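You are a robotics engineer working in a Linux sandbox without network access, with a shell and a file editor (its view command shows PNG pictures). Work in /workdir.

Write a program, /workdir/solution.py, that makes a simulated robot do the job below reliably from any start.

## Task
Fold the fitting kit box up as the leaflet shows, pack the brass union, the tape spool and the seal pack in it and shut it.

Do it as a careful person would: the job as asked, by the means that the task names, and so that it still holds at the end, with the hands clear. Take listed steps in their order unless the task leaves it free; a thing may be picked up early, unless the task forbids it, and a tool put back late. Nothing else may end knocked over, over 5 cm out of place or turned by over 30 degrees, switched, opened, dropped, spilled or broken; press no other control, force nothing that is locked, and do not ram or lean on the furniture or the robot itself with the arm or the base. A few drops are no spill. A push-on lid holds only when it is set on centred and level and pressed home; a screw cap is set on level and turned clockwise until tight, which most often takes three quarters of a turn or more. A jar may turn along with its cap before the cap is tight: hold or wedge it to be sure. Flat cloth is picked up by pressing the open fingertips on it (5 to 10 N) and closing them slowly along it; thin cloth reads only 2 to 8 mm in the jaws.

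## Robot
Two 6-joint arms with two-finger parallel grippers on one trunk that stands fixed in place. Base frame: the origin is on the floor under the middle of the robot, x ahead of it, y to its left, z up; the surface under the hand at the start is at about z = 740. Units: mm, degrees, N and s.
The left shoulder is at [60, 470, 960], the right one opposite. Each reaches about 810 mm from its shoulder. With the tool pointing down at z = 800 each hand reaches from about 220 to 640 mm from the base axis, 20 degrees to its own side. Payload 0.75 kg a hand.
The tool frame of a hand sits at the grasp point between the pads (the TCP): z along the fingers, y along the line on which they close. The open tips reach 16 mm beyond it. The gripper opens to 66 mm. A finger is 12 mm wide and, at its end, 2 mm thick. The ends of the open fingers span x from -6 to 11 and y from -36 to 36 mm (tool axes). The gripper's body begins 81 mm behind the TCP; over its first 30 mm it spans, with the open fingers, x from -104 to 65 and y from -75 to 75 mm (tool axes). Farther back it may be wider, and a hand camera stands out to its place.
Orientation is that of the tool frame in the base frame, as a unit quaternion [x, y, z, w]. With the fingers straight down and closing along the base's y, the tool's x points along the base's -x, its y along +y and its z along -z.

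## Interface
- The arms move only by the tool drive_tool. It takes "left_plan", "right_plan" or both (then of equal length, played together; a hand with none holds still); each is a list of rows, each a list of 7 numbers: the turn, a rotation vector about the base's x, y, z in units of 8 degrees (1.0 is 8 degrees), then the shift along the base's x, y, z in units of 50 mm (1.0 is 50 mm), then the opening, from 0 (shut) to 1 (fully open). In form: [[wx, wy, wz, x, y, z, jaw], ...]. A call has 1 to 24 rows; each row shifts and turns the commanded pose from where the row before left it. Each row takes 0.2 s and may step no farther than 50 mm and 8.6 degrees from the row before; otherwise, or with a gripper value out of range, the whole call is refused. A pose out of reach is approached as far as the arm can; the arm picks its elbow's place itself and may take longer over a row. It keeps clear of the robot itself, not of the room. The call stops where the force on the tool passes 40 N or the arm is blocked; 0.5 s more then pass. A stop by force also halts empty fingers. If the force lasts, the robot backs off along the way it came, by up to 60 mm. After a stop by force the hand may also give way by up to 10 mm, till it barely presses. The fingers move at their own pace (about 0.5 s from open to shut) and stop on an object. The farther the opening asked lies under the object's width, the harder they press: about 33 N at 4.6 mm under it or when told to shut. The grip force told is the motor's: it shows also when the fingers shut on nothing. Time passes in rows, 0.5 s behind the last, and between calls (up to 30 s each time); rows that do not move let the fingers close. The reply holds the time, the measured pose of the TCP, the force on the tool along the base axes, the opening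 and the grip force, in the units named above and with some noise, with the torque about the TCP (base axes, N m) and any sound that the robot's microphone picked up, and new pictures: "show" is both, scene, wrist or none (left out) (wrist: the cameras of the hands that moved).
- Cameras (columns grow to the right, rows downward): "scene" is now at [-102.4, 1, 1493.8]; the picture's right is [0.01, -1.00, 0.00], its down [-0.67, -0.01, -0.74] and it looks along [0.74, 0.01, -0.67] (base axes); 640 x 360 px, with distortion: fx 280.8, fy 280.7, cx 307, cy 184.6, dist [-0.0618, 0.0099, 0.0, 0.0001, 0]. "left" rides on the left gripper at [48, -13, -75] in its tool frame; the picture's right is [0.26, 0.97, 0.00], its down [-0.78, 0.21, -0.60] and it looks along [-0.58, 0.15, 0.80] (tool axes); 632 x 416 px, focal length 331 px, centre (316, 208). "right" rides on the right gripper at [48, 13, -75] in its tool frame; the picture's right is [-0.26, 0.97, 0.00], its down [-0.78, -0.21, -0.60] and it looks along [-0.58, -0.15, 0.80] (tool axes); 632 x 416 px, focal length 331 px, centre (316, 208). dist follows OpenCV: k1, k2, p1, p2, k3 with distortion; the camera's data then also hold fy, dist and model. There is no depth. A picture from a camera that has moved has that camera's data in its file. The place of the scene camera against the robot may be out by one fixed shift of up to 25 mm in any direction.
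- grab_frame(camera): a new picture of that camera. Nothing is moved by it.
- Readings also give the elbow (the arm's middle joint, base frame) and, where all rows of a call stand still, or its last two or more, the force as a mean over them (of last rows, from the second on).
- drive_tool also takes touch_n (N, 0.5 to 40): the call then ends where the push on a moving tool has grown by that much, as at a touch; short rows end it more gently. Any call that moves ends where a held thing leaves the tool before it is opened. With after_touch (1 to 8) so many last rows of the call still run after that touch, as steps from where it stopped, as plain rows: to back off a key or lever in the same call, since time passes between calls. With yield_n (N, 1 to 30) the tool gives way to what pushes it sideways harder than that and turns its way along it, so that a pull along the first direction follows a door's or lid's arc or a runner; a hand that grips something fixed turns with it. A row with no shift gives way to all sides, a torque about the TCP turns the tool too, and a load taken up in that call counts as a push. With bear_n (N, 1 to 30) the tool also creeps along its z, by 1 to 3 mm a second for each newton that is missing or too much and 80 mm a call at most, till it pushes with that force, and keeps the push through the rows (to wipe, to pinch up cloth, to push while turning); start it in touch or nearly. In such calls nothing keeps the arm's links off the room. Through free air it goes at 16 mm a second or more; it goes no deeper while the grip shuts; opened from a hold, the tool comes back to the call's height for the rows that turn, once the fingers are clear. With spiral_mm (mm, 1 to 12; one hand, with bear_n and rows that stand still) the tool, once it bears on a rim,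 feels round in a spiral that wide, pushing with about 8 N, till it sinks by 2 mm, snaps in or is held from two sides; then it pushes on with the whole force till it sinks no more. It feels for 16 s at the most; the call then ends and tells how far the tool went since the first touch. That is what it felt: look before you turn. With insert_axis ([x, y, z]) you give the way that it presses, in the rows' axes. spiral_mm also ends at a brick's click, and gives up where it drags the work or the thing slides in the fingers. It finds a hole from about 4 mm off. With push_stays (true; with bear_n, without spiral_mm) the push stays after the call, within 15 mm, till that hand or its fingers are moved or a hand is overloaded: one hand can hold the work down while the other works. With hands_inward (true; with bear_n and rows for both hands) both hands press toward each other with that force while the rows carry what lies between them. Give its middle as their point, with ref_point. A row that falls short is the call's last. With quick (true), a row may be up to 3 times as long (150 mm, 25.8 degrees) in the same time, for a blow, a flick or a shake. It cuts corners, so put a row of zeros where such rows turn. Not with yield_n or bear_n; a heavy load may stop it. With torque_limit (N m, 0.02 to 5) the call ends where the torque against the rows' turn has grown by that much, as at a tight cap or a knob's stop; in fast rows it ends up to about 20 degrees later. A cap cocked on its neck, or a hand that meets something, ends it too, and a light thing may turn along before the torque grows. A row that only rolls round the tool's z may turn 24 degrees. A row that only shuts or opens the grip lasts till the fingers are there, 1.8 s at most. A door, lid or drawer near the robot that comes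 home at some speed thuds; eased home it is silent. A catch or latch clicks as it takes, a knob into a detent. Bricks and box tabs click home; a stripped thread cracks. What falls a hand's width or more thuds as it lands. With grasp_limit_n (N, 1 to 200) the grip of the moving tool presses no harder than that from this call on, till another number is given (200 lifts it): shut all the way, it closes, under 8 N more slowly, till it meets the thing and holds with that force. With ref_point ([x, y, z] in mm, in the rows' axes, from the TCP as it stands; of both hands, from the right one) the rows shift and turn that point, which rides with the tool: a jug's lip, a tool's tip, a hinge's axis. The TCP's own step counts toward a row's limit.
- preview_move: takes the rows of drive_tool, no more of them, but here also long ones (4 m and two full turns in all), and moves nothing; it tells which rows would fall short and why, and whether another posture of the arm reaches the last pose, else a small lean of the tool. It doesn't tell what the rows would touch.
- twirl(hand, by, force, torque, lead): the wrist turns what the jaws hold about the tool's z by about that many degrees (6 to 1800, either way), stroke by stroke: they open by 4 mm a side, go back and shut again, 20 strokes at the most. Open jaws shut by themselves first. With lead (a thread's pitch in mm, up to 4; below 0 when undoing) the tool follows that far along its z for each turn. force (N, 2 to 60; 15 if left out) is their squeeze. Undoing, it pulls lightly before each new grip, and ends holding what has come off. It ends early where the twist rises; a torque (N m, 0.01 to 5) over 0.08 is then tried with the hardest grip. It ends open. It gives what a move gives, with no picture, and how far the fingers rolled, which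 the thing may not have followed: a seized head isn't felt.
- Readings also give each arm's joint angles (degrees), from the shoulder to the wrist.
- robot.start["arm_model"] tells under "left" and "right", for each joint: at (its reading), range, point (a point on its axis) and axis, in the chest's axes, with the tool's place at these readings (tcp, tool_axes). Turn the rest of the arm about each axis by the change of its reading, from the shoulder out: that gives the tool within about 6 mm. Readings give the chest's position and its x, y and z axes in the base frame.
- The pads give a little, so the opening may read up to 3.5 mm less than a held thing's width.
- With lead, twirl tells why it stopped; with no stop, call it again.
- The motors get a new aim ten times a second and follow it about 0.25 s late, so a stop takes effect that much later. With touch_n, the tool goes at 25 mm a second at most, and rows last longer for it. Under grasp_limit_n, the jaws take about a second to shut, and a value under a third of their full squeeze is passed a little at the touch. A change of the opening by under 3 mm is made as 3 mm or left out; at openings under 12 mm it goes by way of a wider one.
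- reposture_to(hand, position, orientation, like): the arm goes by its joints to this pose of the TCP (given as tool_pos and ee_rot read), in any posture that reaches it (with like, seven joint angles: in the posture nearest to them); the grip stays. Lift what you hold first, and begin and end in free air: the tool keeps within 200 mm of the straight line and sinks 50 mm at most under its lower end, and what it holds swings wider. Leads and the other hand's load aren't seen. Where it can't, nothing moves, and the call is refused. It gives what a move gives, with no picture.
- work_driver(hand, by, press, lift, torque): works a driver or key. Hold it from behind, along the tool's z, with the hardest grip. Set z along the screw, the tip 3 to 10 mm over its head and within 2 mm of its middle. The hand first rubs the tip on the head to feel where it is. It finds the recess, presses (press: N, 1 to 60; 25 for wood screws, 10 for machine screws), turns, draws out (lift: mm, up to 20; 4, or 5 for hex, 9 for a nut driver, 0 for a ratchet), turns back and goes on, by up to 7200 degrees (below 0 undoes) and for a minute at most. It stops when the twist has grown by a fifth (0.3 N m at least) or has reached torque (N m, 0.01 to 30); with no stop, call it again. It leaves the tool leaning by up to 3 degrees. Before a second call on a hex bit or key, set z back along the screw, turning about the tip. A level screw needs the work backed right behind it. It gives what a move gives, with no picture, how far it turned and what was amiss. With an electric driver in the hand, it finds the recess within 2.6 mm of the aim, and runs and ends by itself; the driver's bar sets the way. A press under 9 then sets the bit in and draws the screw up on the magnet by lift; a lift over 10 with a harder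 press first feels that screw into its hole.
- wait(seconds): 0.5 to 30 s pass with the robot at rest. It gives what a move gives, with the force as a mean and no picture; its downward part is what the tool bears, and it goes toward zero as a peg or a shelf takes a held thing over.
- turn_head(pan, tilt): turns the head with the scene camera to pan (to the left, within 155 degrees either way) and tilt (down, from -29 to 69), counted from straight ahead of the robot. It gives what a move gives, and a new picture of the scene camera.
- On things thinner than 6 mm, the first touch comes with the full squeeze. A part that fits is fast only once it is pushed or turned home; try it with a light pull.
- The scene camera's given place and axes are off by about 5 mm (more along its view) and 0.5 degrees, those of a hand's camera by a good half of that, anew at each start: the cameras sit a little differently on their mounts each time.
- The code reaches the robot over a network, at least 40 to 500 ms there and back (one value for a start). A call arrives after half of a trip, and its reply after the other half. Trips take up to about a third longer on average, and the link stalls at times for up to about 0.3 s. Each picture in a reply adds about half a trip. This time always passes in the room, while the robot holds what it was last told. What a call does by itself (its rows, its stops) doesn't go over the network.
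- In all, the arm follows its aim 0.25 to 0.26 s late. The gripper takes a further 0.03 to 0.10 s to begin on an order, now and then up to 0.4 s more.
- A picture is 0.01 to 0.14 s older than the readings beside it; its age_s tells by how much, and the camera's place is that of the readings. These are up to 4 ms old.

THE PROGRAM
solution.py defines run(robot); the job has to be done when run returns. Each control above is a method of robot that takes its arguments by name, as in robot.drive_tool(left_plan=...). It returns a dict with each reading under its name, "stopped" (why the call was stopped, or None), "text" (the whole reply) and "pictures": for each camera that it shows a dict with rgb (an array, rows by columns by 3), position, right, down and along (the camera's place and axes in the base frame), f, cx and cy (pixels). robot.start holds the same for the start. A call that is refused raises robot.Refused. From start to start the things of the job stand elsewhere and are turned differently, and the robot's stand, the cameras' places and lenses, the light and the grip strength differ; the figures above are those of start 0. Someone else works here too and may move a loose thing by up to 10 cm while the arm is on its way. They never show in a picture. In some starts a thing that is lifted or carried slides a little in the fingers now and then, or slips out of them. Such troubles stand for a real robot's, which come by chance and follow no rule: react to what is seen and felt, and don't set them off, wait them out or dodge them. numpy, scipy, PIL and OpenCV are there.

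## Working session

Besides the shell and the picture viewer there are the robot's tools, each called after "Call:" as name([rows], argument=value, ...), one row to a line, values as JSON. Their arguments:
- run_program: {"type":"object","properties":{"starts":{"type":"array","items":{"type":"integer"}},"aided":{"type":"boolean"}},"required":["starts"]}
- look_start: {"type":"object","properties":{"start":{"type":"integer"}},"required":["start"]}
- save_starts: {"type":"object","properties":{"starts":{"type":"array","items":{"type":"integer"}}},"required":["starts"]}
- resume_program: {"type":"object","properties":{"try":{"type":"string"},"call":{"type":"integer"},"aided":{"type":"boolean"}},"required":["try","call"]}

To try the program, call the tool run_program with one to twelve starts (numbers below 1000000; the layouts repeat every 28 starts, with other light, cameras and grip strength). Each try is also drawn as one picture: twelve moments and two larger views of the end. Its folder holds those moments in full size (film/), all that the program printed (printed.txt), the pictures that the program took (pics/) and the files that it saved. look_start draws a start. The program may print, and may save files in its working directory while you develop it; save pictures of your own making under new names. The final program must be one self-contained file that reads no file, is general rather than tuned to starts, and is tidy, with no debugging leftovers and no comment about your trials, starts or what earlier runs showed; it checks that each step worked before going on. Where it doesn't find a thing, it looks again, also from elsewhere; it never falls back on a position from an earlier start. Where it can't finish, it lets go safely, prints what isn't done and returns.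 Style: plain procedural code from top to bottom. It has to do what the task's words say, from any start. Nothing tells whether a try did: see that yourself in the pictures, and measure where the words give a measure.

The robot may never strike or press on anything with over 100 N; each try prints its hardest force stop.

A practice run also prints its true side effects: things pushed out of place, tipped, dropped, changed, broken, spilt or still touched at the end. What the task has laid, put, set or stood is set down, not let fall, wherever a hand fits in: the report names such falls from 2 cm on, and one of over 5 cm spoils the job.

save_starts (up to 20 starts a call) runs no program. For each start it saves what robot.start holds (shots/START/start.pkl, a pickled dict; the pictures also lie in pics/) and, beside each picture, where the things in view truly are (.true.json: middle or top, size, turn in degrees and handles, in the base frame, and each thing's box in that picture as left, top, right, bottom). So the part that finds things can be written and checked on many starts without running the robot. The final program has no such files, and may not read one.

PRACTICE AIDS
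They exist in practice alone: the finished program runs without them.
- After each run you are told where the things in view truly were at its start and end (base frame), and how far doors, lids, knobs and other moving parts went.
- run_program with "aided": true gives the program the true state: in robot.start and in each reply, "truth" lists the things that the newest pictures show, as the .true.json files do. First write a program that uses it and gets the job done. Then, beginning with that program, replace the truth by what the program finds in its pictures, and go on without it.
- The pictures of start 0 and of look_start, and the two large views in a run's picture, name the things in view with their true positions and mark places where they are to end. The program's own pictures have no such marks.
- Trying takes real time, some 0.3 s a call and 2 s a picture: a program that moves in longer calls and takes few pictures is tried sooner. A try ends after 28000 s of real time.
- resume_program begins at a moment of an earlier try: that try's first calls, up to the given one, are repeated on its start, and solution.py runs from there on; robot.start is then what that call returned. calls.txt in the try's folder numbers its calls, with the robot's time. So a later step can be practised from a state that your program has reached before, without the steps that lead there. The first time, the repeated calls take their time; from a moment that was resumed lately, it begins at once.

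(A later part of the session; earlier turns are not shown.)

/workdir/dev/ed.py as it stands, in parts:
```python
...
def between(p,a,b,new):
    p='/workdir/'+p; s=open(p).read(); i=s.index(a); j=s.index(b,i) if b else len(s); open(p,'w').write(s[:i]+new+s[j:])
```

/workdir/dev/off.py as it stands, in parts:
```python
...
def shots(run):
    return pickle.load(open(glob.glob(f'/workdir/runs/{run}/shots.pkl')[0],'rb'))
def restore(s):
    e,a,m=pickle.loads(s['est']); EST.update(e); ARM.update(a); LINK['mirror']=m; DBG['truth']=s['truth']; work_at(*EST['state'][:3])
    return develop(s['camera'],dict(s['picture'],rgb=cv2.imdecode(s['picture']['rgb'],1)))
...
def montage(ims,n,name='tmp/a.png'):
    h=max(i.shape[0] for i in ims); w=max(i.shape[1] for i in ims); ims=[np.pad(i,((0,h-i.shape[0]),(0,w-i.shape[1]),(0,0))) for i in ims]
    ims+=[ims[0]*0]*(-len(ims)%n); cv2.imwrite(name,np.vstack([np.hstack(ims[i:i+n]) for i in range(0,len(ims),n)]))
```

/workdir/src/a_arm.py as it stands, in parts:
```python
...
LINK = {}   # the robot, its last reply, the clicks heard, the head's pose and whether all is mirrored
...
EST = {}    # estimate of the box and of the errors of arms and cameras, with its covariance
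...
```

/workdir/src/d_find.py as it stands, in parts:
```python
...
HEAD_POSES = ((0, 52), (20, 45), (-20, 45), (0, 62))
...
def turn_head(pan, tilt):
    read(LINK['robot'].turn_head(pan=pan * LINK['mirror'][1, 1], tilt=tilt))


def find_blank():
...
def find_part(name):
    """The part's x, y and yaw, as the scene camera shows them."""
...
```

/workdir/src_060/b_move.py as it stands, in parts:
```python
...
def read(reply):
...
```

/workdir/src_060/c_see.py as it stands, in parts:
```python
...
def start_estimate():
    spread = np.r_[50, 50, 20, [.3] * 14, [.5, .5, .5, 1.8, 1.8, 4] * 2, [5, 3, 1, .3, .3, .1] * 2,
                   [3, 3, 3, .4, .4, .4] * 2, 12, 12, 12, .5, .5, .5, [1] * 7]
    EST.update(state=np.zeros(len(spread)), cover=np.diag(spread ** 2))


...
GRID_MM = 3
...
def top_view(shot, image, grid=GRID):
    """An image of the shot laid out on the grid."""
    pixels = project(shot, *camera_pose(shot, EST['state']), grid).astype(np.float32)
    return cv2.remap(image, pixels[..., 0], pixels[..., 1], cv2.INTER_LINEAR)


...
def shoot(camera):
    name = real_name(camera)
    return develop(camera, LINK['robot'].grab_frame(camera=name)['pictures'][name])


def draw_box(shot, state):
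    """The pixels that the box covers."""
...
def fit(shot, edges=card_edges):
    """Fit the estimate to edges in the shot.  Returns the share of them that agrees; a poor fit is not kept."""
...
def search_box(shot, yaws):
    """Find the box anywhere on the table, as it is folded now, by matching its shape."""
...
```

```bash
cd /workdir && cat src/c_see.py
```

```text
# ---------------------------------------------------------------- the box as panels on hinges

def whole(half):
    return half + [(-x, y) for x, y in half[::-1]]


def make_panels():
    """For each panel: its parent, a point on its hinge, the way it lies from there, its outline when flat.

    m is 1 on the side near the robot and -1 on the far one; e is -1 at the front wall and 1 at the back wall.
    """
    panels = {
        'floor': (None, None, None, whole([(81.5, -81.5), (81.5, 81.5)])),
        'front': ('floor', (0, -81.5), -Y, whole([(83, -132.5), (83, -81.5)])),
        'top': ('front', (0, -132.5), -Y, whole([(78.7, -139.3), (79, -132.5)])),
        'inner': ('top', (0, -139.3), -Y, whole([(27.3, -188.4), (29.3, -191.4), (60.4, -191.4), (62.4, -188.4),
                                                 (75.8, -188.4), (78.7, -139.3)])),
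        'back': ('floor', (0, 81.5), Y, whole([(81.6, 81.5), (81.6, 132.5)])),
        'lid': ('back', (0, 132.5), Y, whole([(77.8, 132.5), (77.8, 285.5)])),
        'flap': ('lid', (0, 285.5), Y, whole([(72.4, 285.5), (60.6, 329)]))}
    for m in (1, -1):
        panels['side', m] = ('floor', (m * 81.5, 0), m * X,
                             [(m * x, y) for x, y in ((81.5, -78.8), (132.5, -78.8), (132.5, 78.8), (81.5, 78.8))])
        panels['wing', m] = ('lid', (m * 77, 0), m * X,
                             [(m * x, y) for x, y in ((77, 139), (87.3, 141.2), (99.4, 151.3), (110.6, 167.6),
                                                      (120.1, 186.3), (120.1, 262.7), (77, 279.8))])
        for e, end in ((-1, 138.1), (1, 136.6)):
            panels['ear', m, e] = (('side', m), (0, e * 78.1), e * Y,
                                   [(m * x, e * y) for x, y in ((85, 78.1), (130.7, 78.1), (130.7, end - 20.2),
                                                                (120.6, end), (85, end))])
    return panels


def make_rim():
    """Points along the edges of the panels: panel's number, place, outward direction."""
    rim = []
    for number, (_, _, _, outline) in enumerate(PANELS.values()):
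        corners = np.c_[outline, np.full(len(outline), 1.5)]
        sense = np.sign(cv2.contourArea(np.float32(outline), True))
        for a, b in zip(corners, np.roll(corners, -1, 0)):
            length = np.linalg.norm(b - a)
            rim += [(number, a + (b - a) * t, sense * np.cross(b - a, Z) / length)
                    for t in np.linspace(0, 1, int(length / 6) + 2)[1:-1]]
    return [np.array(column) for column in zip(*rim)]


PANELS = make_panels()
RIM_PANEL, RIM_POINT, RIM_OUT = make_rim()

# The state holds the box's x, y and yaw, its hinge angles, and the errors of joints, stands and cameras.
POSE = slice(0, 3)
HINGE = {name: 2 + number for number, name in enumerate(PANELS) if number}
JOINTS = {'left': slice(17, 23), 'right': slice(23, 29)}
STAND = {'left': slice(29, 35), 'right': slice(35, 41)}  # shift and turn, as for the cameras' mounts
MOUNT = {'left': slice(41, 47), 'right': slice(47, 53), 'scene': slice(53, 59)}
JITTER = slice(59, 66)  # errors of a single picture: shift, turn, and how far its blur widens the card


def start_estimate():
    spread = np.r_[50, 50, 20, [.3] * 14, [.5, .5, .5, 1.8, 1.8, 4] * 2, [5, 3, 1, .3, .3, .1] * 2,
                   [3, 3, 3, .4, .4, .4] * 2, 12, 12, 12, .5, .5, .5, [1] * 7]
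    EST.update(state=np.zeros(len(spread)), cover=np.diag(spread ** 2))


def assume(where, value, spread):
    """Start afresh for some entries of the state."""
    index = np.atleast_1d(np.arange(len(EST['state']))[where])
    EST['state'][index] = value
    EST['cover'][index] = 0
    EST['cover'][:, index] = 0
    EST['cover'][index, index] = np.square(spread)


def angle(name):
    return EST['state'][HINGE[name]]


def panel_frames(state):
    """Turns and shifts that take each panel from the flat blank to where it is."""
    frames = {'floor': (rz(state[2]), np.array([state[0], state[1], TABLE]))}
    for name, index in HINGE.items():
        parent, point, out, _ = PANELS[name]
        turn = rx(out[1] * state[index]) if out[1] else ry(-out[0] * state[index])
        axes, origin = frames[parent]
        point = np.array([*point, 1.5])
        frames[name] = (axes @ turn, origin + axes @ (point - turn @ point))
    return [np.array(column) for column in zip(*frames.values())]


# ---------------------------------------------------------------- pictures

def make_grid(x, y, half_x, half_y, mm):
    """Points on the table round x and y; rows run along x."""
    return np.dstack(np.meshgrid(x + np.arange(-half_x, half_x + .1, mm), y + np.arange(-half_y, half_y + .1, mm),
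                                 TABLE, indexing='ij'))


GRID_MM = 3
GRID = make_grid(460, 0, 339, 660, GRID_MM)
# An open finger in tool axes: a hull round it, and its straight edges (from, to, outward, number of points).
FINGER = np.array([(x, y, 19) for x in (-5, 12) for y in (30, 38)] + [(x, y, -52) for x in (-28, 30) for y in (33, 66)])
FINGER_EDGES = (((-1.45, 33, 16), (-14.74, 36.36, -24), -X, 12), ((-1.45, 33, 16), (8.56, 33, 16), Z, 5),
                ((8.56, 34.29, 16), (16.84, 50.77, -24), X + Y, 12))


def given_camera(picture):
    mirror = LINK['mirror']
    return mirror @ picture['position'], mirror @ np.array([picture['right'], picture['down'], picture['along']]).T


def note_mounts(start):
    """Where the hand cameras sit on their tools."""
    mirror = LINK['mirror']
    for hand in SIDE:
        name = real_name(hand)
        axes = mirror @ Rotation.from_quat(start[name + '_ee_rot']).as_matrix() @ mirror
        eye, view = given_camera(start['pictures'][name])
        ARM[hand]['mount'] = (axes.T @ (eye - mirror @ start[name + '_tool_pos']), axes.T @ view)


def camera_pose(shot, state):
    camera, jitter = shot['camera'], state[JITTER]
    fault = state[MOUNT[camera]]
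    eye, view = shot['eye'] + fault[:3], shot['view'] @ turn_by(fault[3:])
    if camera in SIDE:
        place, axes = true_pose(camera, shot['joints'], state)
        eye, view = place + axes @ eye, axes @ view
    return eye + jitter[:3], turn_by(jitter[3:6]) @ view


def project(shot, eye, view, points):
    seen = (points - eye) @ view
    flat = np.clip(seen[..., :2] / np.maximum(seen[..., 2:], 5), -2, 2)
    square = (flat ** 2).sum(-1, keepdims=True)
    return flat * (1 + shot['dist'][0] * square + shot['dist'][1] * square ** 2) * shot['f'] + shot['centre']


def sample(image, pixels, outside=0):
    return map_coordinates(image, [pixels[..., 1], pixels[..., 0]], order=1, cval=outside)


def top_view(shot, image, grid=GRID):
    """An image of the shot laid out on the grid."""
    pixels = project(shot, *camera_pose(shot, EST['state']), grid).astype(np.float32)
    return cv2.remap(image, pixels[..., 0], pixels[..., 1], cv2.INTER_LINEAR)


def develop(camera, picture):
    """A picture with its camera, its colours as shares of the table's, and where it shows card."""
    eye, view = given_camera(picture)
    shot = dict(camera=camera, eye=eye, view=view, f=picture['f'], dist=picture.get('dist', (0, 0)),
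                centre=np.array([picture['cx'], picture['cy']]) - .5)
    rgb = cv2.GaussianBlur(picture['rgb'].astype(np.float32), (0, 0), .7)
    clear = np.ones(rgb.shape[:2], np.float32)
    if camera in SIDE:
        shot['eye'], shot['view'] = ARM[camera]['mount']
        axes = view @ shot['view'].T
        shot['joints'] = joints_for(camera, eye - axes @ shot['eye'], axes, ARM[camera]['read'])
        for side in (1, -1):
            corners = project(shot, shot['eye'], shot['view'], FINGER * [1, side, 1])
            cv2.fillConvexPoly(clear, cv2.convexHull(corners.astype(np.int32)), 0)
    colours = top_view(shot, rgb * clear[..., None])[(GRID[..., 0] > 310) & (GRID[..., 0] < 700)]
    colours = colours[(colours.min(1) > 50) & (colours[:, 0] < 1.17 * colours[:, 2])]
    shot['rgb'] = rgb = rgb / (np.median(colours, 0) if len(colours) > 100 else 128)
    warm, light = rgb[..., 0] - rgb[..., 2], rgb.mean(2)
    card = np.where(warm > np.maximum(.17 * light, .12), 1, np.where(light < .5, 0, -1))
    area = (shot['f'] / np.linalg.norm(eye - [*EST['state'][:2], TABLE])) ** 2  # pixels for each square mm at the box
    shot.update(warm=warm, light=light, clear=clear, card=clear * np.float32(card), area=area)
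    return shot


def shoot(camera):
    name = real_name(camera)
    return develop(camera, LINK['robot'].grab_frame(camera=name)['pictures'][name])


def draw_box(shot, state):
    """The pixels that the box covers."""
    eye, view = camera_pose(shot, state)
    mask = np.zeros(shot['card'].shape, np.float32)
    for (_, _, _, outline), axes, origin in zip(PANELS.values(), *panel_frames(state)):
        corners = np.array([(x, y, z) for x, y in outline for z in (0, 3)]) @ axes.T + origin
        hull = cv2.convexHull((16 * project(shot, eye, view, corners)).astype(np.int32))
        cv2.fillConvexPoly(mask, hull, 1, shift=4)
    return mask


def edge_normals(pixels, along, out):
    normals = (along - pixels)[:, ::-1] * [1, -1]
    return normals * (np.sign(((out - pixels) * normals).sum(1)) / (np.linalg.norm(normals, axis=1) + 1e-9))[:, None]


def rim_pixels(shot, state, panel, points):
    turns, shifts = panel_frames(state)
    return project(shot, *camera_pose(shot, state), np.einsum('nij,nj->ni', turns[panel], points) + shifts[panel])


def card_edges(shot, state):
    """The box's outline in the shot: its pixels for any state, their normals, and how well an edge there shows."""
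    turns, shifts = panel_frames(state)
    turns, shifts = turns[RIM_PANEL], shifts[RIM_PANEL]
    to_eye = camera_pose(shot, state)[0] - shifts - np.einsum('nij,nj->ni', turns, RIM_POINT)
    distance = np.linalg.norm(to_eye, axis=1)
    facing = (to_eye * turns[:, :, 2]).sum(1) / distance
    points = RIM_POINT + 1.5 * np.sign(facing)[:, None] * Z
    pixels, along, out = (rim_pixels(shot, state, RIM_PANEL, points + d) for d in (0, np.cross(RIM_OUT, Z), RIM_OUT))
    normals = edge_normals(pixels, along, out)
    thickness = 3 * shot['f'] / distance[:, None] + 1.5
    chosen = ((abs(facing) > .15) & (sample(draw_box(shot, state), pixels + normals * thickness, 1) < .1)
              & (sample(shot['clear'], pixels) > .9))

    def contrast(profile, half):
        inside, beyond = profile('card', -half - 1), profile('card', half + thickness[chosen])
        drop = profile('warm', -half) - profile('warm', half)
        return drop * (inside > .5) * (beyond < -.5), (inside != 0) & (beyond != 0)

    return lambda guess: rim_pixels(shot, guess, RIM_PANEL[chosen], points[chosen]), normals[chosen], contrast


def finger_edges(shot, state):
    """The same for the open fingers in their own camera's shot."""
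    points, along, out = (np.array([np.multiply(v, [1, side, 1]) for side in (1, -1) for v in column]) for column in zip(
        *[(point, np.subtract(end, start), outward) for start, end, outward, count in FINGER_EDGES
          for point in np.linspace(start, end, count + 2)[1:-1]]))

    def pixels(guess, shift=0):
        fault = guess[MOUNT[shot['camera']]]
        return project(shot, shot['eye'] + fault[:3], shot['view'] @ turn_by(fault[3:]), points + shift)

    def contrast(profile, half):
        inside = profile('light', -half - 1)
        return (profile('light', half) - profile('light', -half)) * (inside > 0) * (inside < .7), inside > 0

    return pixels, edge_normals(pixels(state), pixels(state, along / 20), pixels(state, out)), contrast


def fit(shot, edges=card_edges):
    """Fit the estimate to edges in the shot.  Returns the share of them that agrees; a poor fit is not kept."""
    assume(JITTER, 0, [.5] * 3 + [.1 if shot['camera'] in SIDE else .03] * 3 + [.4])
    prior, cover = EST['state'], EST['cover']
    state, knowledge, steps = prior.copy(), np.linalg.inv(cover), np.linspace(-1, 1, 41)
    for narrowing in (1, .8, .55, .35, .2, .1, .05, 0, 0):
        pixels, normals, contrast = edges(shot, state)
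        if len(normals) < 30:
            return 0
        expected = pixels(state)
        slopes = np.array([((pixels(state + step) - expected) * normals).sum(1) + step[-1]
                           for step in .01 * np.eye(len(state))]).T / .01
        reach = np.clip(2.5 * narrowing * np.sqrt(((slopes @ cover) * slopes).sum(1)), 2.5, 60)
        offsets = reach[:, None] * steps

        def profile(image, shift):
            return sample(shot[image], expected[:, None] + normals[:, None] * (offsets + state[-1] + shift)[..., None])

        strength, in_view = contrast(profile, np.maximum(reach / 20, .8)[:, None])
        strength = strength * (1 - .4 * steps ** 2)
        miss, found = offsets[np.arange(len(offsets)), strength.argmax(1)], strength.max(1) > .07
        tolerance, change = np.maximum(reach / 4, .6), np.zeros(len(state))
        for _ in range(4):
            weight = .3 * found / (tolerance ** 2 + (miss - slopes @ change) ** 2)
            gained = knowledge + slopes.T @ (slopes * weight[:, None])
            change = np.linalg.solve(gained, slopes.T @ (weight * miss) + knowledge @ (prior - state))
        state = state + change
    in_view = in_view[:, len(steps) // 2]
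    share = (found & (abs(miss) < 1.2) & in_view).sum() / max(in_view.sum(), 30)
    if share > .5:
        state[JITTER] = 0
        EST.update(state=state, cover=np.linalg.inv(gained))
    return share


def search_box(shot, yaws):
    """Find the box anywhere on the table, as it is folded now, by matching its shape."""
    evidence, best = top_view(shot, shot['card']), (-np.inf,)
    for yaw in yaws:
        state = np.r_[420, 0, yaw, EST['state'][3:]]
        shape = top_view(shot, draw_box(shot, state))
        left, top, width, height = cv2.boundingRect(np.uint8(shape > .5))
        scores = cv2.matchTemplate(np.pad(evidence, 50), shape[top:top + height, left:left + width], cv2.TM_CCORR)
        _, score, _, (column, row) = cv2.minMaxLoc(scores)
        best = max(best, (score, 420 + GRID_MM * (row - 50 - top), GRID_MM * (column - 50 - left), yaw))
    assume(POSE, best[1:], [12, 12, 3])
```

```bash
cd /workdir && cat src/d_find.py src/g_shut.py; cat dev/off.py; ls runs/065_start17/pics | head; head -8 runs/060_start17/log.txt | cut -c1-200
```

```text
# ---------------------------------------------------------------- finding the box and the parts

# For each part: height of its pattern, half its length, its width between the jaws, the least score of a match.
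PARTS = {'brass union': (9, 19, 38, .45), 'tape spool': (18, 26, 52, .42), 'seal pack': (22, 37, 42, .6)}
BENCH = GRID[:, abs(GRID[0, :, 1]) < 600]
HEAD_POSES = ((0, 52), (20, 45), (-20, 45), (0, 62))


def colour_maps(shot):
    red, green, blue = np.moveaxis(shot['rgb'], 2, 0) / np.maximum(shot['light'], .45)
    yellow = green - blue - .55 * np.maximum(red - green, .3)  # tells brass from card in the shade
    maps = dict(brass=(yellow - .22) / .1, blue=(blue - red - .12) / .3,
                white=(shot['light'] - 1.06) / .2 * (abs(red - blue) < .25))
    return {colour: np.float32(image.clip(0, 1) * shot['clear']) for colour, image in maps.items()}


def part_pattern(name, yaw, mm):
    """Where the part shows which colour from above, and the field in which it shows nothing else of these colours."""
    reach = int((PARTS[name][1] + 10) / mm) * mm
    x, y = np.moveaxis(make_grid(0, 0, reach, reach, mm)[..., :2] @ rz(yaw)[:2, :2], 2, 0)
    radius, label = np.hypot(x, y), (abs(x) < 31) & (abs(y) < 21)
    if name == 'brass union':
        return dict(brass=radius < 19), radius < 29
    if name == 'tape spool':
        ring = (radius > 13.5) & (radius < 22.5)
        return dict(blue=(radius < 30) & ~ring, white=ring), radius < 36
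    return dict(blue=label & (y > 5), white=label & (y <= 5)), (abs(x) < 39) & (abs(y) < 29)


def match_part(shot, name, grid):
    """The best match of the part on the grid: its score from 0 to 1, x, y and yaw."""
    mm = grid[1, 0, 0] - grid[0, 0, 0]
    views = {colour: top_view(shot, image, grid + PARTS[name][0] * Z) for colour, image in colour_maps(shot).items()}
    best = (0, 0, 0, 0)
    for yaw in np.arange(0, 360, 3 * mm) if name == 'seal pack' else [0]:
        (pattern, surround), scores = part_pattern(name, yaw, mm), 1
        for colour, field in pattern.items():
            energy = cv2.filter2D(views[colour] ** 2 + .01, -1, np.float32(surround))
            scores = scores * (cv2.filter2D(views[colour], -1, np.float32(field)) / np.sqrt(energy * field.sum())).clip(0)
        _, score, _, (column, row) = cv2.minMaxLoc(scores)
        best = max(best, (score ** (1 / len(pattern)), *grid[row, column, :2], yaw))
    return best


def turn_head(pan, tilt):
    read(LINK['robot'].turn_head(pan=pan * LINK['mirror'][1, 1], tilt=tilt))


def find_blank():
    for pose in HEAD_POSES:
        turn_head(*pose)
        shot = shoot('scene')
        search_box(shot, range(0, 360, 4))
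        if fit(shot) > .5:
            LINK['head'] = pose
            return
    raise RuntimeError('the box is not in sight')


def find_part(name):
    """The part's x, y and yaw, as the scene camera shows them."""
    score, *found = match_part(shoot('scene'), name, BENCH)
    for pose in HEAD_POSES:
        if score > PARTS[name][3]:
            break
        park(*SIDE)
        turn_head(*pose)
        score, *found = match_part(shoot('scene'), name, BENCH)
        turn_head(*LINK['head'])
    if score <= PARTS[name][3]:
        raise RuntimeError(f'the {name} is not in sight')
    return np.array(found)


def other_parts(name):
    """Where the scene camera shows the other parts."""
    shot = shoot('scene')
    matches = {other: match_part(shot, other, BENCH) for other in PARTS if other != name}
    return [np.array(match[1:3]) for other, match in matches.items() if match[0] > PARTS[other][3]]


def find_below(hand, name, near):
    """The part's x, y and yaw, as the hand's camera shows them."""
    score, *found = match_part(shoot(hand), name, make_grid(*near[:2], 130, 130, 1))
    if score < .4:
        raise RuntimeError(f'the {name} is not where it was seen')
    return np.array(found)


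def seen_in_hand(hand, name):
    """Where the hand's camera sees the part's colour between the fingers."""
    shot = shoot(hand)
    column, row = project(shot, shot['eye'], shot['view'], np.array([0, 0, 10.0]))
    rows, columns = np.indices(shot['clear'].shape)
    return colour_maps(shot)['brass' if name == 'brass union' else 'blue'][np.hypot(columns - column, rows - row) < 120]


def expect(name, value, spread=4):
    assume(HINGE[name], value, spread)


def scan_hinges(shots, names):
    """Set hinges to the angles at which the box best covers the card in the shots."""
    index, state, scores = [HINGE[name] for name in names], EST['state'].copy(), {}
    choices = [[value for value in angle(name) + np.arange(-130, 131, 5) if -4 < value < 100] for name in names]
    for values in itertools.product(*choices):
        state[index] = values
        covered = sum((draw_box(shot, state) * shot['card']).sum() / shot['area'] for shot in shots)
        scores[values] = covered - 3 * abs(state - EST['state']).sum()
    assume(index, max(scores, key=scores.get), 5)


def look(*cameras, moved=4, hinges=()):
    """Bring the estimate of the box up to date and lay the working frame on it.  Returns how far it had moved."""
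    before = EST['state'][POSE].copy()
    EST['cover'][POSE, POSE] += np.diag([moved, moved, moved / 2]) ** 2
    shots = [shoot(camera) for camera in cameras]
    for first in range(len(hinges)):
        scan_hinges(shots, hinges[first:first + 2])
    if max([fit(shot) for shot in shots]) <= .5:
        shot = shoot('scene')
        if fit(shot) <= .5:
            search_box(shot, before[2] + np.arange(-44, 45, 4))
            if fit(shot) <= .5:
                raise RuntimeError('the box is not in sight, or not in the shape it should have')
    work_at(*EST['state'][POSE])
    return np.linalg.norm((EST['state'][POSE] - before) * [1, 1, 2])


def calibrate(hand):
    """Learn the errors of an arm and its camera from several views of the blank."""
    s = SIDE[hand]
    x, y = EST['state'][:2]
    target = np.array([min(x, 410), max(s * y + 60, 110) * s, 0])
    work_at(0, 0, 0)
    for number, (tilt, roll) in enumerate(((0, 0), (5, -100), (30, 90), (25, 165))):
        axes = tool(-70 * s, tilt, roll * s)
        place = target - 190 * axes @ ARM[hand]['mount'][1][:, 2]
        if solve(hand, place, axes) is not None:
            swing(hand, place, axes, 1)
            go(2)
            shot = shoot(hand)
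            if number == 0:
                fit(shot, finger_edges)
            fit(shot)
    park(hand)


# ---------------------------------------------------------------- packing and shutting

SLOTS = np.array([(30, -28), (-32, -28), (30, 36), (-32, 36)])  # clear of the wings and the flap


def lies_well(name, found):
    """Whether the part lies in the box with room for the wings and the flap round it."""
    x, y = on_box(found)
    reach = np.full(2, PARTS[name][1]) if name != 'seal pack' else abs(rz(found[2] - EST['state'][2])[:2, :2]) @ [31, 21]
    return abs(x) + reach[0] < 71 and y - reach[1] > -64 and y + reach[1] < 80


def pack(name, slots):
    """Set the part down in a free slot of the box, unless it is seen to lie there.  Returns whether it was."""
    look('scene')
    found = find_part(name)
    if name in slots and lies_well(name, found):
        return True
    hand = hand_for(found)
    if lean_for(hand, found)[1] > 10 and not in_tray(found):
        move_aside(name)
        return False
    others = [on_box(other) for other in other_parts(name)] + [slots[other] for other in slots if other != name]
    near = from_base(*shoulder(hand))[:2]
    ranked = sorted(SLOTS, key=lambda slot: np.linalg.norm(slot - near) / 100
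                    - min([52] + [np.linalg.norm(slot - other) for other in others]))
    height = pick(name, found)
    look('scene')
    axes, over = tool(90 * SIDE[hand], 0, 0), height + (75 if hand == 'left' else 200)
    rise(hand, over)
    if not in_tray(found):
        line(hand, np.r_[ranked[0][0], -150 if hand == 'left' else 220, over], axes)
    for slot in ranked:
        for _ in range(2):
            line(hand, np.r_[slot, height + 75], axes)
            go(2)
            if look('scene') < 10:
                break
        if put_down(hand, np.r_[slot, height + 3] + (tip_at(hand, 'aim') - tip_at(hand)) * [1, 1, 0]):
            slots[name] = slot
            rise(hand, 100 if hand == 'left' else 200)
            park(hand)
            return False
    raise RuntimeError(f'there is no room for the {name}')


def behind_lid(tilt):
    return tool(-90, tilt, 90)


def on_lid(back, bend, reach):
    """A point on the outside of the lid, and the direction in which to push there."""
    along, inward = lid_axes(back + bend)
    return BACK_HINGE + 51 * lid_axes(back)[0] + reach * along - 1.5 * inward, inward


def straddle(bend, force, brace, back=90, rows=1):
    """One finger of the right hand pushes the lid down, the other one keeps the back wall up."""
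    (place, inward), lean = on_lid(90, bend, 57), rx(back - 90)
    tilt = np.degrees(np.arccos((83 - place[1]) / 66)) + 90 - back
    place = BACK_HINGE + lean @ (place - BACK_HINGE) - 66 * np.radians(max(tilt - 80, 0)) * Y
    line('right', place, behind_lid(min(tilt, 80)), jaw=1, force=lean @ (force * inward - brace * Y),
         mm=99, deg=99, rows=rows)


def is_shut():
    look('scene', moved=8)
    look('scene', moved=2, hinges=['back', 'lid', 'flap'])
    return angle('back') + angle('lid') > 170 and angle('flap') > 40


def lower_lid():
    """Stand up the back wall and bend the lid till the wings are in the box, while the left hand braces the front."""
    slope, first = lid_slope(), 50
    line('right', tip=(3.5, -33 * np.sign(behind_lid(0)[1, 1]), 16))
    if angle('lid') < 15:
        line('right', on_lid(slope - 14, 0, 134)[0] + 60 * Y, behind_lid(78))
        line('right', on_lid(slope - 8, 0, 134)[0])
        go()
        for back in np.linspace(slope, 90, 7):
            place, inward = on_lid(back, 0, np.interp(back, [slope, 90], [134, 100]))
            line('right', place, force=1.5 * inward, mm=20)
        first = 66
    else:
        line('right', np.array([0, 175, 102]), behind_lid(80), jaw=1)
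    line('left', force=1.5 * Y, rows=6)
    go()
    straddle(45, 1.5, 0, first, rows=8)
    go(1)
    for back in range(first + 2, 91, 2):
        straddle(45, 4.5, 0, back, rows=2)
        line('left', force=4 * Y, rows=2)
    go(1)
    straddle(62, 3.5, 0, rows=8)
    line('left', force=2 * Y, rows=8)
    go(1)


def shut_lid():
    brace, flap = tool(90, 50, 180), 48
    if angle('lid') > 30 and is_shut():
        return True
    if angle('lid') < 15 and not is_at(HOME, 25, 8):
        hold_tray()
        release_tray()
    hover({'left': ((0, -120, 110), brace, 1), 'right': ((0, 350, 220), behind_lid(60), 0)})
    line('left', np.array([0, -100, 44]))
    line('left', np.array([0, -85, 42]), force=.5 * Y, mm=5)
    go()
    lower_lid()

    def on_flap(bend, flap, off=0):
        along, inward = lid_axes(90 + bend + flap)
        crease = on_lid(90, bend, 153)[0] + 1.5 * lid_axes(90 + bend)[1]
        return crease + 26 * along - inward * (1.5 + off + 5 * abs(brace[:, 0] @ inward)), inward

    line('left', np.array([0, -125, 60]), force=0 * Y)
    line('left', np.array([0, -120, 125]))
    line('left', on_flap(62, flap, 10)[0])
    straddle(62, 3, 0)
    go(1)
    for t in np.linspace(0, 1, 11):
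        (place, inward), force = on_flap(62 + 6 * t, flap + (108 - flap) * t), min(2.5 * t, 1) * 6
        line('left', place, force=force * inward, mm=99)
        straddle(62 + 6 * t, 3 * (1 - t), force * inward[1])
    go(1)
    for t in np.linspace(0, 1, 6)[1:]:
        place, inward = on_flap(68 + 11 * t, 108 - 8 * t)
        line('left', place, force=6 * inward - Z, mm=99)
        straddle(68 + 11 * t, 3 * t, 6 * inward[1])
    go(1)
    for bend in (76, 79, 82):
        straddle(bend, 8, 5)
    go(1)
    line('left', force=0 * Y, rows=2)
    straddle(82, 8, 0)
    line('left', np.array([0, -110, 75]))
    line('left', np.array([0, -170, 130]))
    go(1)
    for name in ('back', 'lid', 'flap'):
        expect(name, 90)
    for bend in (85, 88, 90):
        straddle(bend, 7, 0)
    go(2)
    wait(4)
    straddle(90, 0, 0)
    line('right', tip_at('right', 'aim') + [0, 20, 20])
    withdraw(*SIDE)
    return is_shut()
"""offline helpers"""
import pickle,json,sys,time,glob
exec(''.join(open(f).read() for f in sorted(glob.glob('/workdir/src/*.py'))))
exec(open('/workdir/dev/hook.py').read().split('run0=')[0])
def shots(run):
    return pickle.load(open(glob.glob(f'/workdir/runs/{run}/shots.pkl')[0],'rb'))
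def restore(s):
    e,a,m=pickle.loads(s['est']); EST.update(e); ARM.update(a); LINK['mirror']=m; DBG['truth']=s['truth']; work_at(*EST['state'][:3])
    return develop(s['camera'],dict(s['picture'],rgb=cv2.imdecode(s['picture']['rgb'],1)))
def overlay(shot,scale=1):
    im=(shot['rgb']*110).clip(0,255).astype('u1')[...,::-1].copy(); im[shot['clear']==0]//=2; im=cv2.resize(im,None,fx=scale,fy=scale)
    for u in card_edges(shot,EST['state'])[0](EST['state']): cv2.circle(im,tuple(np.int32(((u+.5)*scale-.5)*16)),16,(0,0,255),-1,shift=4)
    return im
def montage(ims,n,name='tmp/a.png'):
    h=max(i.shape[0] for i in ims); w=max(i.shape[1] for i in ims); ims=[np.pad(i,((0,h-i.shape[0]),(0,w-i.shape[1]),(0,0))) for i in ims]
    ims+=[ims[0]*0]*(-len(ims)%n); cv2.imwrite(name,np.vstack([np.hstack(ims[i:i+n]) for i in range(0,len(ims),n)]))
000_left.json
000_left.png
000_right.json
000_right.png
000_scene.json
000_scene.png
002_scene.json
002_scene.png
003_scene.json
003_scene.png
== get_ready(<<run_path>.Spy object at 0x7f7b3ab0d550>,) call 0
#1 4s park:354 l[299 499 260] e[-1 -1 -0] g66 r[300 -500 260] e[0 0 -0] g66 brass[516 366 752 0] tape [434 344 749 0] seal [463 -337 751 0]
#3 fit scene 0.89 at 450 94 162 err [-5.5 -4.9 0.1]
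#4 11s calibrate:780 l[346 247 150] e[1 -1 -2] g66
fingers 1.00
#5 fit left 0.99 at 450 101 162 err [-5.5 2.4 0.2]
#6 15s calibrate:780 l[326 87 155] e[1 1 -0] g66
#7 fit left 1.00 at 450 101 162 err [-5.5 2.1 0.4]
```

```bash
cd /workdir && cat > tmp/q1.py <<'E'
exec(open('dev/off.py').read())
ims=[]
for run in ('065_start17','060_start17'):
    S=shots(run); s=S[0]; print(s.keys(), s['camera'])
    shot=restore(s)
    ims.append((shot['rgb']*110).clip(0,255).astype('u1')[...,::-1].copy())
    ims.append(cv2.cvtColor(((shot['card']+1)*127).astype('u1'),cv2.COLOR_GRAY2BGR))
    print(EST['state'][:3], shot['area'])
    evidence=top_view(shot,shot['card']); res=[]
    for yaw in range(0,360,4):
        state = np.r_[420, 0, yaw, EST['state'][3:]]
        shape = top_view(shot, draw_box(shot, state))
        left, top, width, height = cv2.boundingRect(np.uint8(shape > .5))
        scores = cv2.matchTemplate(np.pad(evidence, 50), shape[top:top + height, left:left + width], cv2.TM_CCORR)
        _, score, _, (column, row) = cv2.minMaxLoc(scores)
        res.append((round(score),420 + GRID_MM * (row - 50 - top), GRID_MM * (column - 50 - left), yaw, round(float(shape.sum()))))
    print(sorted(res)[::-1][:8])
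montage(ims,2)
E
python3 tmp/q1.py
```

```text
dict_keys(['call', 'camera', 'est', 'truth', 'picture']) scene
[0. 0. 0.] 0.1750520256655934
[(12586, 381, -36, 336, 13715), (12585, 441, 90, 160, 13693), (12569, 390, -36, 340, 13683), (12447, 435, 87, 156, 13687), (12362, 375, -33, 332, 13707), (12286, 441, 93, 164, 13702), (12253, 435, 84, 152, 13677), (12078, 375, -30, 328, 13693)]
dict_keys(['call', 'camera', 'est', 'truth', 'picture']) scene
[0. 0. 0.] 0.1749664501148892
[(12569, 441, 90, 160, 13688), (12557, 384, -33, 336, 13704), (12552, 390, -36, 340, 13720), (12431, 435, 87, 156, 13709), (12350, 378, -30, 332, 13698), (12296, 441, 93, 164, 13683), (12217, 435, 84, 152, 13683), (12057, 375, -30, 328, 13695)]
```

View /workdir/tmp/a.png

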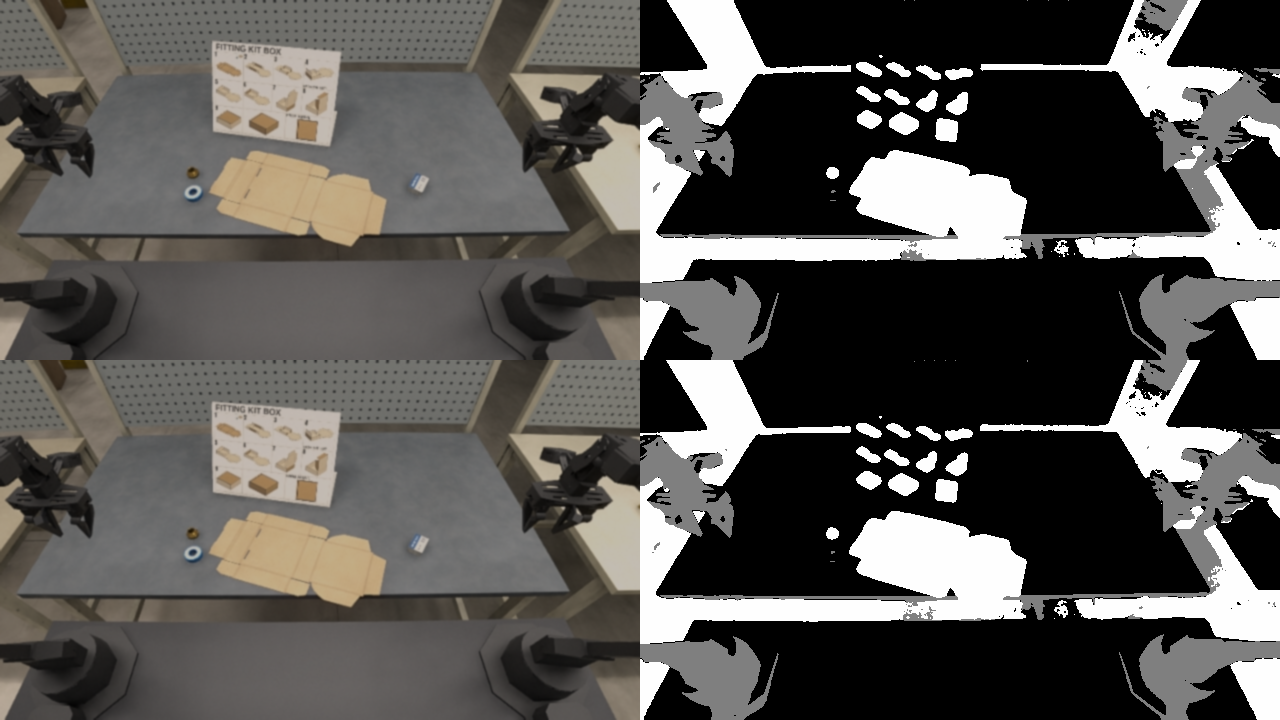

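```bash
cd /workdir && cat > tmp/e.py <<'E'
exec(open('dev/ed.py').read())
between('src/d_find.py','def find_blank():','def find_part(name):','''def find_blank():
    """The blank's outline is much the same from either end, so both ways round are fitted."""
    for pose in HEAD_POSES:
        turn_head(*pose)
        shot, fits = shoot('scene'), {}
        for first in (90, 270):
            start_estimate()
            search_box(shot, range(first, first + 180, 4))
            share = fit(shot)
            fits[share] = dict(EST)
        if max(fits) > .65:
            EST.update(fits[max(fits)])
            LINK['head'] = pose
            return
    raise RuntimeError('the box is not in sight')


''')
E
cat dev/ed.py; python3 tmp/e.py; sed -n '/def find_blank/,/def find_part/p' src/d_find.py
cat > tmp/q2.py <<'E'
exec(open('dev/off.py').read())
import os
for run in sorted(glob.glob('runs/059_*')+glob.glob('runs/060_*')+glob.glob('runs/065_*')):
    run=os.path.basename(run)
    S=shots(run); s=S[0]
    shot=restore(s); out=[]
    for first in (90,270):
        start_estimate(); search_box(shot, range(first, first + 180, 4)); sh=fit.__wrapped__(shot) if hasattr(fit,'__wrapped__') else fit(shot)
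        out.append((round(sh,2),EST['state'][:3].round()))
    print(run,out)
E
python3 tmp/q2.py
```

```text
def sub(p,*pairs):
    p='/workdir/'+p; s=open(p).read()
    for a,b in pairs:
        assert s.count(a)==1,(p,a,s.count(a)); s=s.replace(a,b)
    open(p,'w').write(s)
def between(p,a,b,new):
    p='/workdir/'+p; s=open(p).read(); i=s.index(a); j=s.index(b,i) if b else len(s); open(p,'w').write(s[:i]+new+s[j:])
def find_blank():
    """The blank's outline is much the same from either end, so both ways round are fitted."""
    for pose in HEAD_POSES:
        turn_head(*pose)
        shot, fits = shoot('scene'), {}
        for first in (90, 270):
            start_estimate()
            search_box(shot, range(first, first + 180, 4))
            share = fit(shot)
            fits[share] = dict(EST)
        if max(fits) > .65:
            EST.update(fits[max(fits)])
            LINK['head'] = pose
            return
    raise RuntimeError('the box is not in sight')


def find_part(name):
059_start11 [(np.float64(0.5), array([463.,  86., 156.])), (np.float64(0.96), array([401., -39., 334.]))]
059_start14 [(np.float64(0.79), array([432.,   4., 157.])), (np.float64(0.47), array([ 366., -117.,  334.]))]
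059_start23 [(np.float64(0.99), array([428.,  50., 204.])), (np.float64(0.52), array([481., -72., 386.]))]
059_start25 [(np.float64(1.0), array([474.,   6., 168.])), (np.float64(0.49), array([ 441., -126.,  346.]))]
059_start6 [(np.float64(0.55), array([403., 158., 157.])), (np.float64(0.88), array([344.,  31., 335.]))]
059_start7 [(np.float64(0.99), array([361., 129., 186.])), (np.float64(0.52), array([378.,  -6., 368.]))]
059_start8 [(np.float64(0.99), array([487., 188., 188.])), (np.float64(0.52), array([510.,  56., 370.]))]
059_start9 [(np.float64(1.0), array([417.,  31., 197.])), (np.float64(0.52), array([457., -93., 380.]))]
060_start0 [(np.float64(1.0), array([428., 115., 198.])), (np.float64(0.53), array([470., -13., 380.]))]
060_start10 [(np.float64(1.0), array([467., 134., 179.])), (np.float64(0.58), array([462.,  -5., 357.]))]
060_start11 [(np.float64(0.52), array([463.,  86., 156.])), (np.float64(0.96), array([401., -39., 334.]))]
060_start12 [(np.float64(0.99), array([416.,  45., 193.])), (np.float64(0.52), array([448., -86., 375.]))]
060_start15 [(np.float64(0.91), array([392.,  85., 159.])), (np.float64(0.46), array([336., -39., 338.]))]
060_start16 [(np.float64(0.83), array([370., 115., 159.])), (np.float64(0.53), array([319., -11., 336.]))]
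060_start17 [(np.float64(0.89), array([450.,  94., 162.])), (np.float64(0.51), array([398., -35., 339.]))]
060_start18 [(np.float64(0.99), array([446.,  67., 190.])), (np.float64(0.5), array([465., -63., 370.]))]
060_start23 [(np.float64(0.99), array([428.,  51., 204.])), (np.float64(0.48), array([474., -69., 382.]))]
060_start3 [(np.float64(0.85), array([391.,  90., 157.])), (np.float64(0.46), array([336., -36., 338.]))]
060_start4 [(np.float64(0.98), array([389.,  65., 184.])), (np.float64(0.54), array([401., -68., 366.]))]
060_start5 [(np.float64(0.86), array([470.,  59., 149.])), (np.float64(0.52), array([393., -59., 326.]))]
065_start1 [(np.float64(0.99), array([393., 180., 193.])), (np.float64(0.55), array([425.,  48., 375.]))]
065_start12 [(np.float64(1.0), array([416.,  45., 193.])), (np.float64(0.5), array([441., -84., 374.]))]
065_start13 [(np.float64(1.0), array([423.,  14., 192.])), (np.float64(0.5), array([ 450., -117.,  374.]))]
065_start17 [(np.float64(0.89), array([451.,  94., 162.])), (np.float64(0.51), array([398., -35., 339.]))]
065_start19 [(np.float64(0.75), array([429.,  86., 141.])), (np.float64(0.46), array([333., -15., 318.]))]
065_start2 [(np.float64(0.97), array([450., 140., 177.])), (np.float64(0.46), array([438.,   6., 358.]))]
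065_start20 [(np.float64(0.96), array([473.,  62., 182.])), (np.float64(0.45), array([474., -72., 362.]))]
065_start21 [(np.float64(0.93), array([438.,  59., 157.])), (np.float64(0.56), array([380., -66., 334.]))]
065_start22 [(np.float64(1.0), array([415.,  78., 168.])), (np.float64(0.57), array([382., -53., 345.]))]
065_start24 [(np.float64(0.99), array([392.,  73., 185.])), (np.float64(0.51), array([408., -60., 368.]))]
065_start26 [(np.float64(0.98), array([443., 147., 183.])), (np.float64(0.51), array([451.,  12., 365.]))]
065_start27 [(np.float64(0.99), array([439.,  97., 195.])), (np.float64(0.55), array([479., -34., 378.]))]
```

```bash
cd /workdir && grep -h "^match \(left\|right\)" runs/065_*/log.txt | awk '{print $3,$4,$5}' | sort -k3 -n | head -12; grep -h "^match scene" runs/065_*/log.txt | awk '{print $3,$4,$5}' | sort -k3 -n | head -12; for r in runs/065_*; do echo $r $(grep -c "^-> False" $r/log.txt) $(grep "^== " $r/log.txt | sed 's/(.*//' | sort | uniq -c | awk '{printf "%s:%s ",$3,$1}'); done; cat dev/hook.py | head -80
```

```text
brass union 0.75
brass union 0.75
brass union 0.75
brass union 0.75
brass union 0.75
brass union 0.76
brass union 0.76
tape spool 0.76
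brass union 0.77
brass union 0.77
brass union 0.77
brass union 0.77
tape spool 0.52
tape spool 0.53
tape spool 0.54
tape spool 0.54
tape spool 0.55
tape spool 0.55
tape spool 0.56
tape spool 0.57
seal pack 0.58
tape spool 0.58
tape spool 0.58
seal pack 0.59
runs/065_start1 4 crease_wing:2 drag_blank:7 fold_ear:4 fold_flap:1 fold_front:1 fold_side:2 fold_wing:2 get_ready:1 move_aside:4 pack:9 raise_back:1 shut_lid:1
runs/065_start12 5 crease_wing:2 drag_blank:7 fold_ear:4 fold_flap:1 fold_front:1 fold_side:2 fold_wing:2 get_ready:1 move_aside:5 pack:9 raise_back:1 shut_lid:1
runs/065_start13 4 crease_wing:2 drag_blank:7 fold_ear:4 fold_flap:1 fold_front:1 fold_side:2 fold_wing:2 get_ready:1 move_aside:4 pack:9 raise_back:1 shut_lid:1
runs/065_start17 2 drag_blank:4 fold_side:4 get_ready:1 move_aside:5
runs/065_start19 4 crease_wing:2 drag_blank:7 fold_ear:4 fold_flap:1 fold_front:1 fold_side:2 fold_wing:2 get_ready:1 move_aside:4 pack:9 raise_back:1 shut_lid:1
runs/065_start2 5 crease_wing:2 drag_blank:7 fold_ear:4 fold_flap:1 fold_front:1 fold_side:2 fold_wing:2 get_ready:1 move_aside:5 pack:9 raise_back:1 shut_lid:1
runs/065_start20 4 crease_wing:2 drag_blank:7 fold_ear:4 fold_flap:1 fold_front:1 fold_side:2 fold_wing:2 get_ready:1 move_aside:4 pack:9 raise_back:1 shut_lid:1
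runs/065_start21 5 crease_wing:2 drag_blank:7 fold_ear:4 fold_flap:1 fold_front:1 fold_side:2 fold_wing:2 get_ready:1 move_aside:5 pack:9 raise_back:1 shut_lid:1
runs/065_start22 4 crease_wing:2 drag_blank:7 fold_ear:4 fold_flap:1 fold_front:1 fold_side:2 fold_wing:2 get_ready:1 move_aside:4 pack:9 raise_back:1 shut_lid:1
runs/065_start24 5 crease_wing:2 drag_blank:7 fold_ear:4 fold_flap:1 fold_front:1 fold_side:2 fold_wing:2 get_ready:1 move_aside:5 pack:9 raise_back:1 shut_lid:1
runs/065_start26 4 crease_wing:2 drag_blank:7 fold_ear:4 fold_flap:1 fold_front:1 fold_side:2 fold_wing:2 get_ready:1 move_aside:4 pack:10 raise_back:1 shut_lid:1
runs/065_start27 5 crease_wing:2 drag_blank:7 fold_ear:4 fold_flap:1 fold_front:1 fold_side:2 fold_wing:2 get_ready:1 move_aside:5 pack:9 raise_back:1 shut_lid:1


# ================================================================ DEBUG HOOK
import pickle,base64,sys,time,traceback
np.set_printoptions(linewidth=220,suppress=True,precision=1)
SH={'inner wall':'inner','wall top':'top','front wall':'front','right front ear':('ear',1,-1),'left front ear':('ear',-1,-1),'right back ear':('ear',1,1),'left back ear':('ear',-1,1),'right side':('side',1),'left side':('side',-1),'right lid wing':('wing',1),'left lid wing':('wing',-1),'back wall':'back','lid':'lid','lid flap':'flap'}
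DBG=dict(calls=0,ang={},truth={},snaps=[],shots=[],f=None,depth=0,items={})
def short(k): return k if isinstance(k,str) else k[0][0]+''.join('+' if v>0 else '-' for v in k[1:])
def log(*a):
    if DBG['f'] is None: DBG['f']=open('log.txt','w')
    print(' '.join(' '.join(map(str,a)).split()),file=DBG['f'],flush=True)
def ints(v): return ' '.join(f'{x:.0f}' for x in v).replace('-0 ','0 ')
def true_box():
    T=DBG['truth']
    if 'fitting kit box' not in T: return None
    A=[0j]; B=[complex(*T['fitting kit box']['centre'][:2])]
    for n,p in {'front wall':-81.5j,'back wall':81.5j,'right side':81.5,'left side':-81.5}.items():
        if 'fitting kit box '+n in T: A.append(p); B.append(complex(*T['fitting kit box '+n]['pivot'][:2]))
    A=np.array(A);B=np.array(B); z=((B-B.mean())*np.conj(A-A.mean())).sum()+3000*np.exp(1j*np.radians(T['fitting kit box']['yaw'])); z/=abs(z); c=B.mean()-z*A.mean()
    x=np.array([c.real,c.imag,np.degrees(np.angle(z))%360])
    return x if LINK['mirror'][1,1]>0 else np.array([x[0],-x[1],(180-x[2])%360])
def news():
    s=''; T=DBG['truth']; b=true_box(); mir=LINK['mirror'][1,1]
    if b is not None:
        d=FRAME['axes'].T@(np.r_[b[:2],0]-FRAME['origin']); y=wrap(b[2]-heading(FRAME['axes'][:,0])); t=T['fitting kit box']
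        if FRAME['origin'][0] and max(abs(d[0]),abs(d[1]),abs(y),t['tilt'],t['centre'][2]-741.5)>1.6: s+=f" box[{d[0]:.0f} {d[1]:.0f} {y:.0f}]"+(f"t{t['tilt']}" if t['tilt'] else '')
    for n,x in T.items():
        if 'now' in x:
            k=SH[n[16:]]
            if mir<0 and not isinstance(k,str): k=(k[0],-k[1],*k[2:])
            if abs(x['now']-DBG['ang'].get(k,0))>.9: s+=f" {short(k)}={x['now']:.0f}"; DBG['ang'][k]=x['now']
        if n in PARTS:
            p=np.r_[x['centre'],x['tilt']]*[1,mir,1,1]
            if abs(p-DBG['items'].get(n,0)).max()>2.5: s+=f" {n[:5]}[{ints(p)}]"; DBG['items'][n]=p
    return s
class Spy:
    def __init__(s,robot): s.r=robot; s.start=robot.start; s.Refused=robot.Refused; s.see(robot.start)
    def see(s,r):
        if 'truth' in r: DBG['truth']={x['name']:x for x in r['truth']}
    def __getattr__(s,n):
        def f(**k):
            r=getattr(s.r,n)(**k); DBG['calls']+=1; s.see(r)
            extra=[l for l in r['text'].split('\n') if l.startswith(('heard','sound'))]
            if extra: log('  SOUND',extra)
            if r.get('stopped'): log('  STOP',r['stopped'][11:].replace('the force on the tool passed its limit at','force')[:44])
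            return r
        return f
def caller():
    f=sys._getframe(2); return f'{f.f_code.co_name}:{f.f_lineno}'
def wrap_all():
    G=globals(); go0,fit0,wait0,develop0=G['go'],G['fit'],G['wait'],G['develop']
    def go(*a,**k):
        hands=[h for h in SIDE if ARM[h]['rows']]; who=caller()
        try: return go0(*a,**k)
        finally:
            s=f"#{DBG['calls']} {LINK['reply']['time_s']:.0f}s {who}"
            for h in hands: s+=f" {h[0]}[{ints(tip_at(h))}] e[{ints(tip_at(h)-tip_at(h,'aim'))}] g{ARM[h]['width']:.0f}"
            for h in SIDE:
                F=np.linalg.norm(LINK['reply'][real_name(h)+'_wrist_force'])
                if F>22: s+=f" F{h[0]}{F:.0f}"
            log(s+news())
    def wait(t):
        wait0(t); s=news()
        if s: log(f"#{DBG['calls']} waited"+s)
    def fit(shot,*a):
        r=fit0(shot,*a); b=true_box(); x=EST['state']
        if a: log(f"  fingers {r:.2f}")
        else: log(f"  #{DBG['calls']} fit {shot['camera']} {r:.2f} at {ints(x[:3])}"+('' if b is None else f" err {np.r_[x[:2]-b[:2],wrap(x[2]-b[2])]} "+' '.join(f"{short(k)}{x[i]:.0f}/{DBG['ang'].get(k,0):.0f}" for k,i in HINGE.items() if abs(x[i]-DBG['ang'].get(k,0))>3)))
        return r
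    def develop(camera,picture):
        DBG['shots'].append(dict(call=DBG['calls'],camera=camera,est=pickle.dumps((EST,ARM,LINK['mirror'])),truth=DBG['truth'],picture=dict(picture,rgb=cv2.imencode('.png',picture['rgb'])[1])))
        return develop0(camera,picture)
    match0=G['match_part']
    def match_part(shot,name,grid):
        r=match0(shot,name,grid); t=DBG['truth'].get(name); log(f"  match {shot['camera']} {name} {r[0]:.2f} [{ints(r[1:])}]"+(f" err {ints(r[1:3]-np.array(t['centre'][:2])*[1,LINK['mirror'][1,1]])}" if t else '')); return r
    G.update(match_part=match_part,go=go,fit=fit,wait=wait,develop=develop)
    def traced(n,f):
        def g(*a,**k):
            if DBG['depth']==0 and 'mirror' in LINK: DBG['snaps'].append((DBG['calls'],n,a,pickle.dumps(({q:G[q] for q in KEEP if q in G},{q:v for q,v in LINK.items() if q in ('mirror','clicks','head')},DBG['ang']))))
            log(f"== {n}{a} call {DBG['calls']}"); DBG['depth']+=1
```

```bash
cd /workdir && ls shots; ls shots/0 shots/0/pics; sed -n 80,110p dev/hook.py
```

```text
0
1
10
11
12
13
14
15
16
17
18
19
2
20
21
22
23
24
25
26
27
3
4
5
6
7
8
9
shots/0:
pics
start.pkl

shots/0/pics:
000_left.json
000_left.png
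000_left.true.json
000_right.json
000_right.png
000_right.true.json
000_scene.json
000_scene.png
000_scene.true.json
            log(f"== {n}{a} call {DBG['calls']}"); DBG['depth']+=1
            try: r=f(*a,**k); log('   ->',r); return r
            except Exception as e: log('EXC',n,repr(e)); raise
            finally: DBG['depth']-=1
        return g
    for n in TRACE:
        if n in G: G[n]=traced(n,G[n])
KEEP=('ARM','FRAME','EST','FOUND')
TRACE='get_ready move_aside drag_blank fold_side fold_ear fold_front raise_back fold_wing crease_wing fold_flap pack shut_lid'.split()
run0=globals().get('run')
def run(robot):
    wrap_all(); robot=Spy(robot)
    try:
        if STATE:
            DBG['calls'],blob=pickle.loads(base64.b64decode(STATE)); g,mirror,DBG['ang']=pickle.loads(blob)
            for q,v in g.items(): globals()[q].update(v)
            LINK.update(robot=robot,**mirror); read(robot.start)
        (globals().get('main') or run0)(robot)
    except Exception: log(traceback.format_exc()); print(traceback.format_exc()[-400:])
    finally:
        log('END',DBG['calls'],'calls',{short(k):round(v) for k,v in DBG['ang'].items()},'joint errors',EST['state'][17:29])
        pickle.dump(DBG['snaps'],open('snaps.pkl','wb')); pickle.dump(DBG['shots'],open('shots.pkl','wb'))
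```

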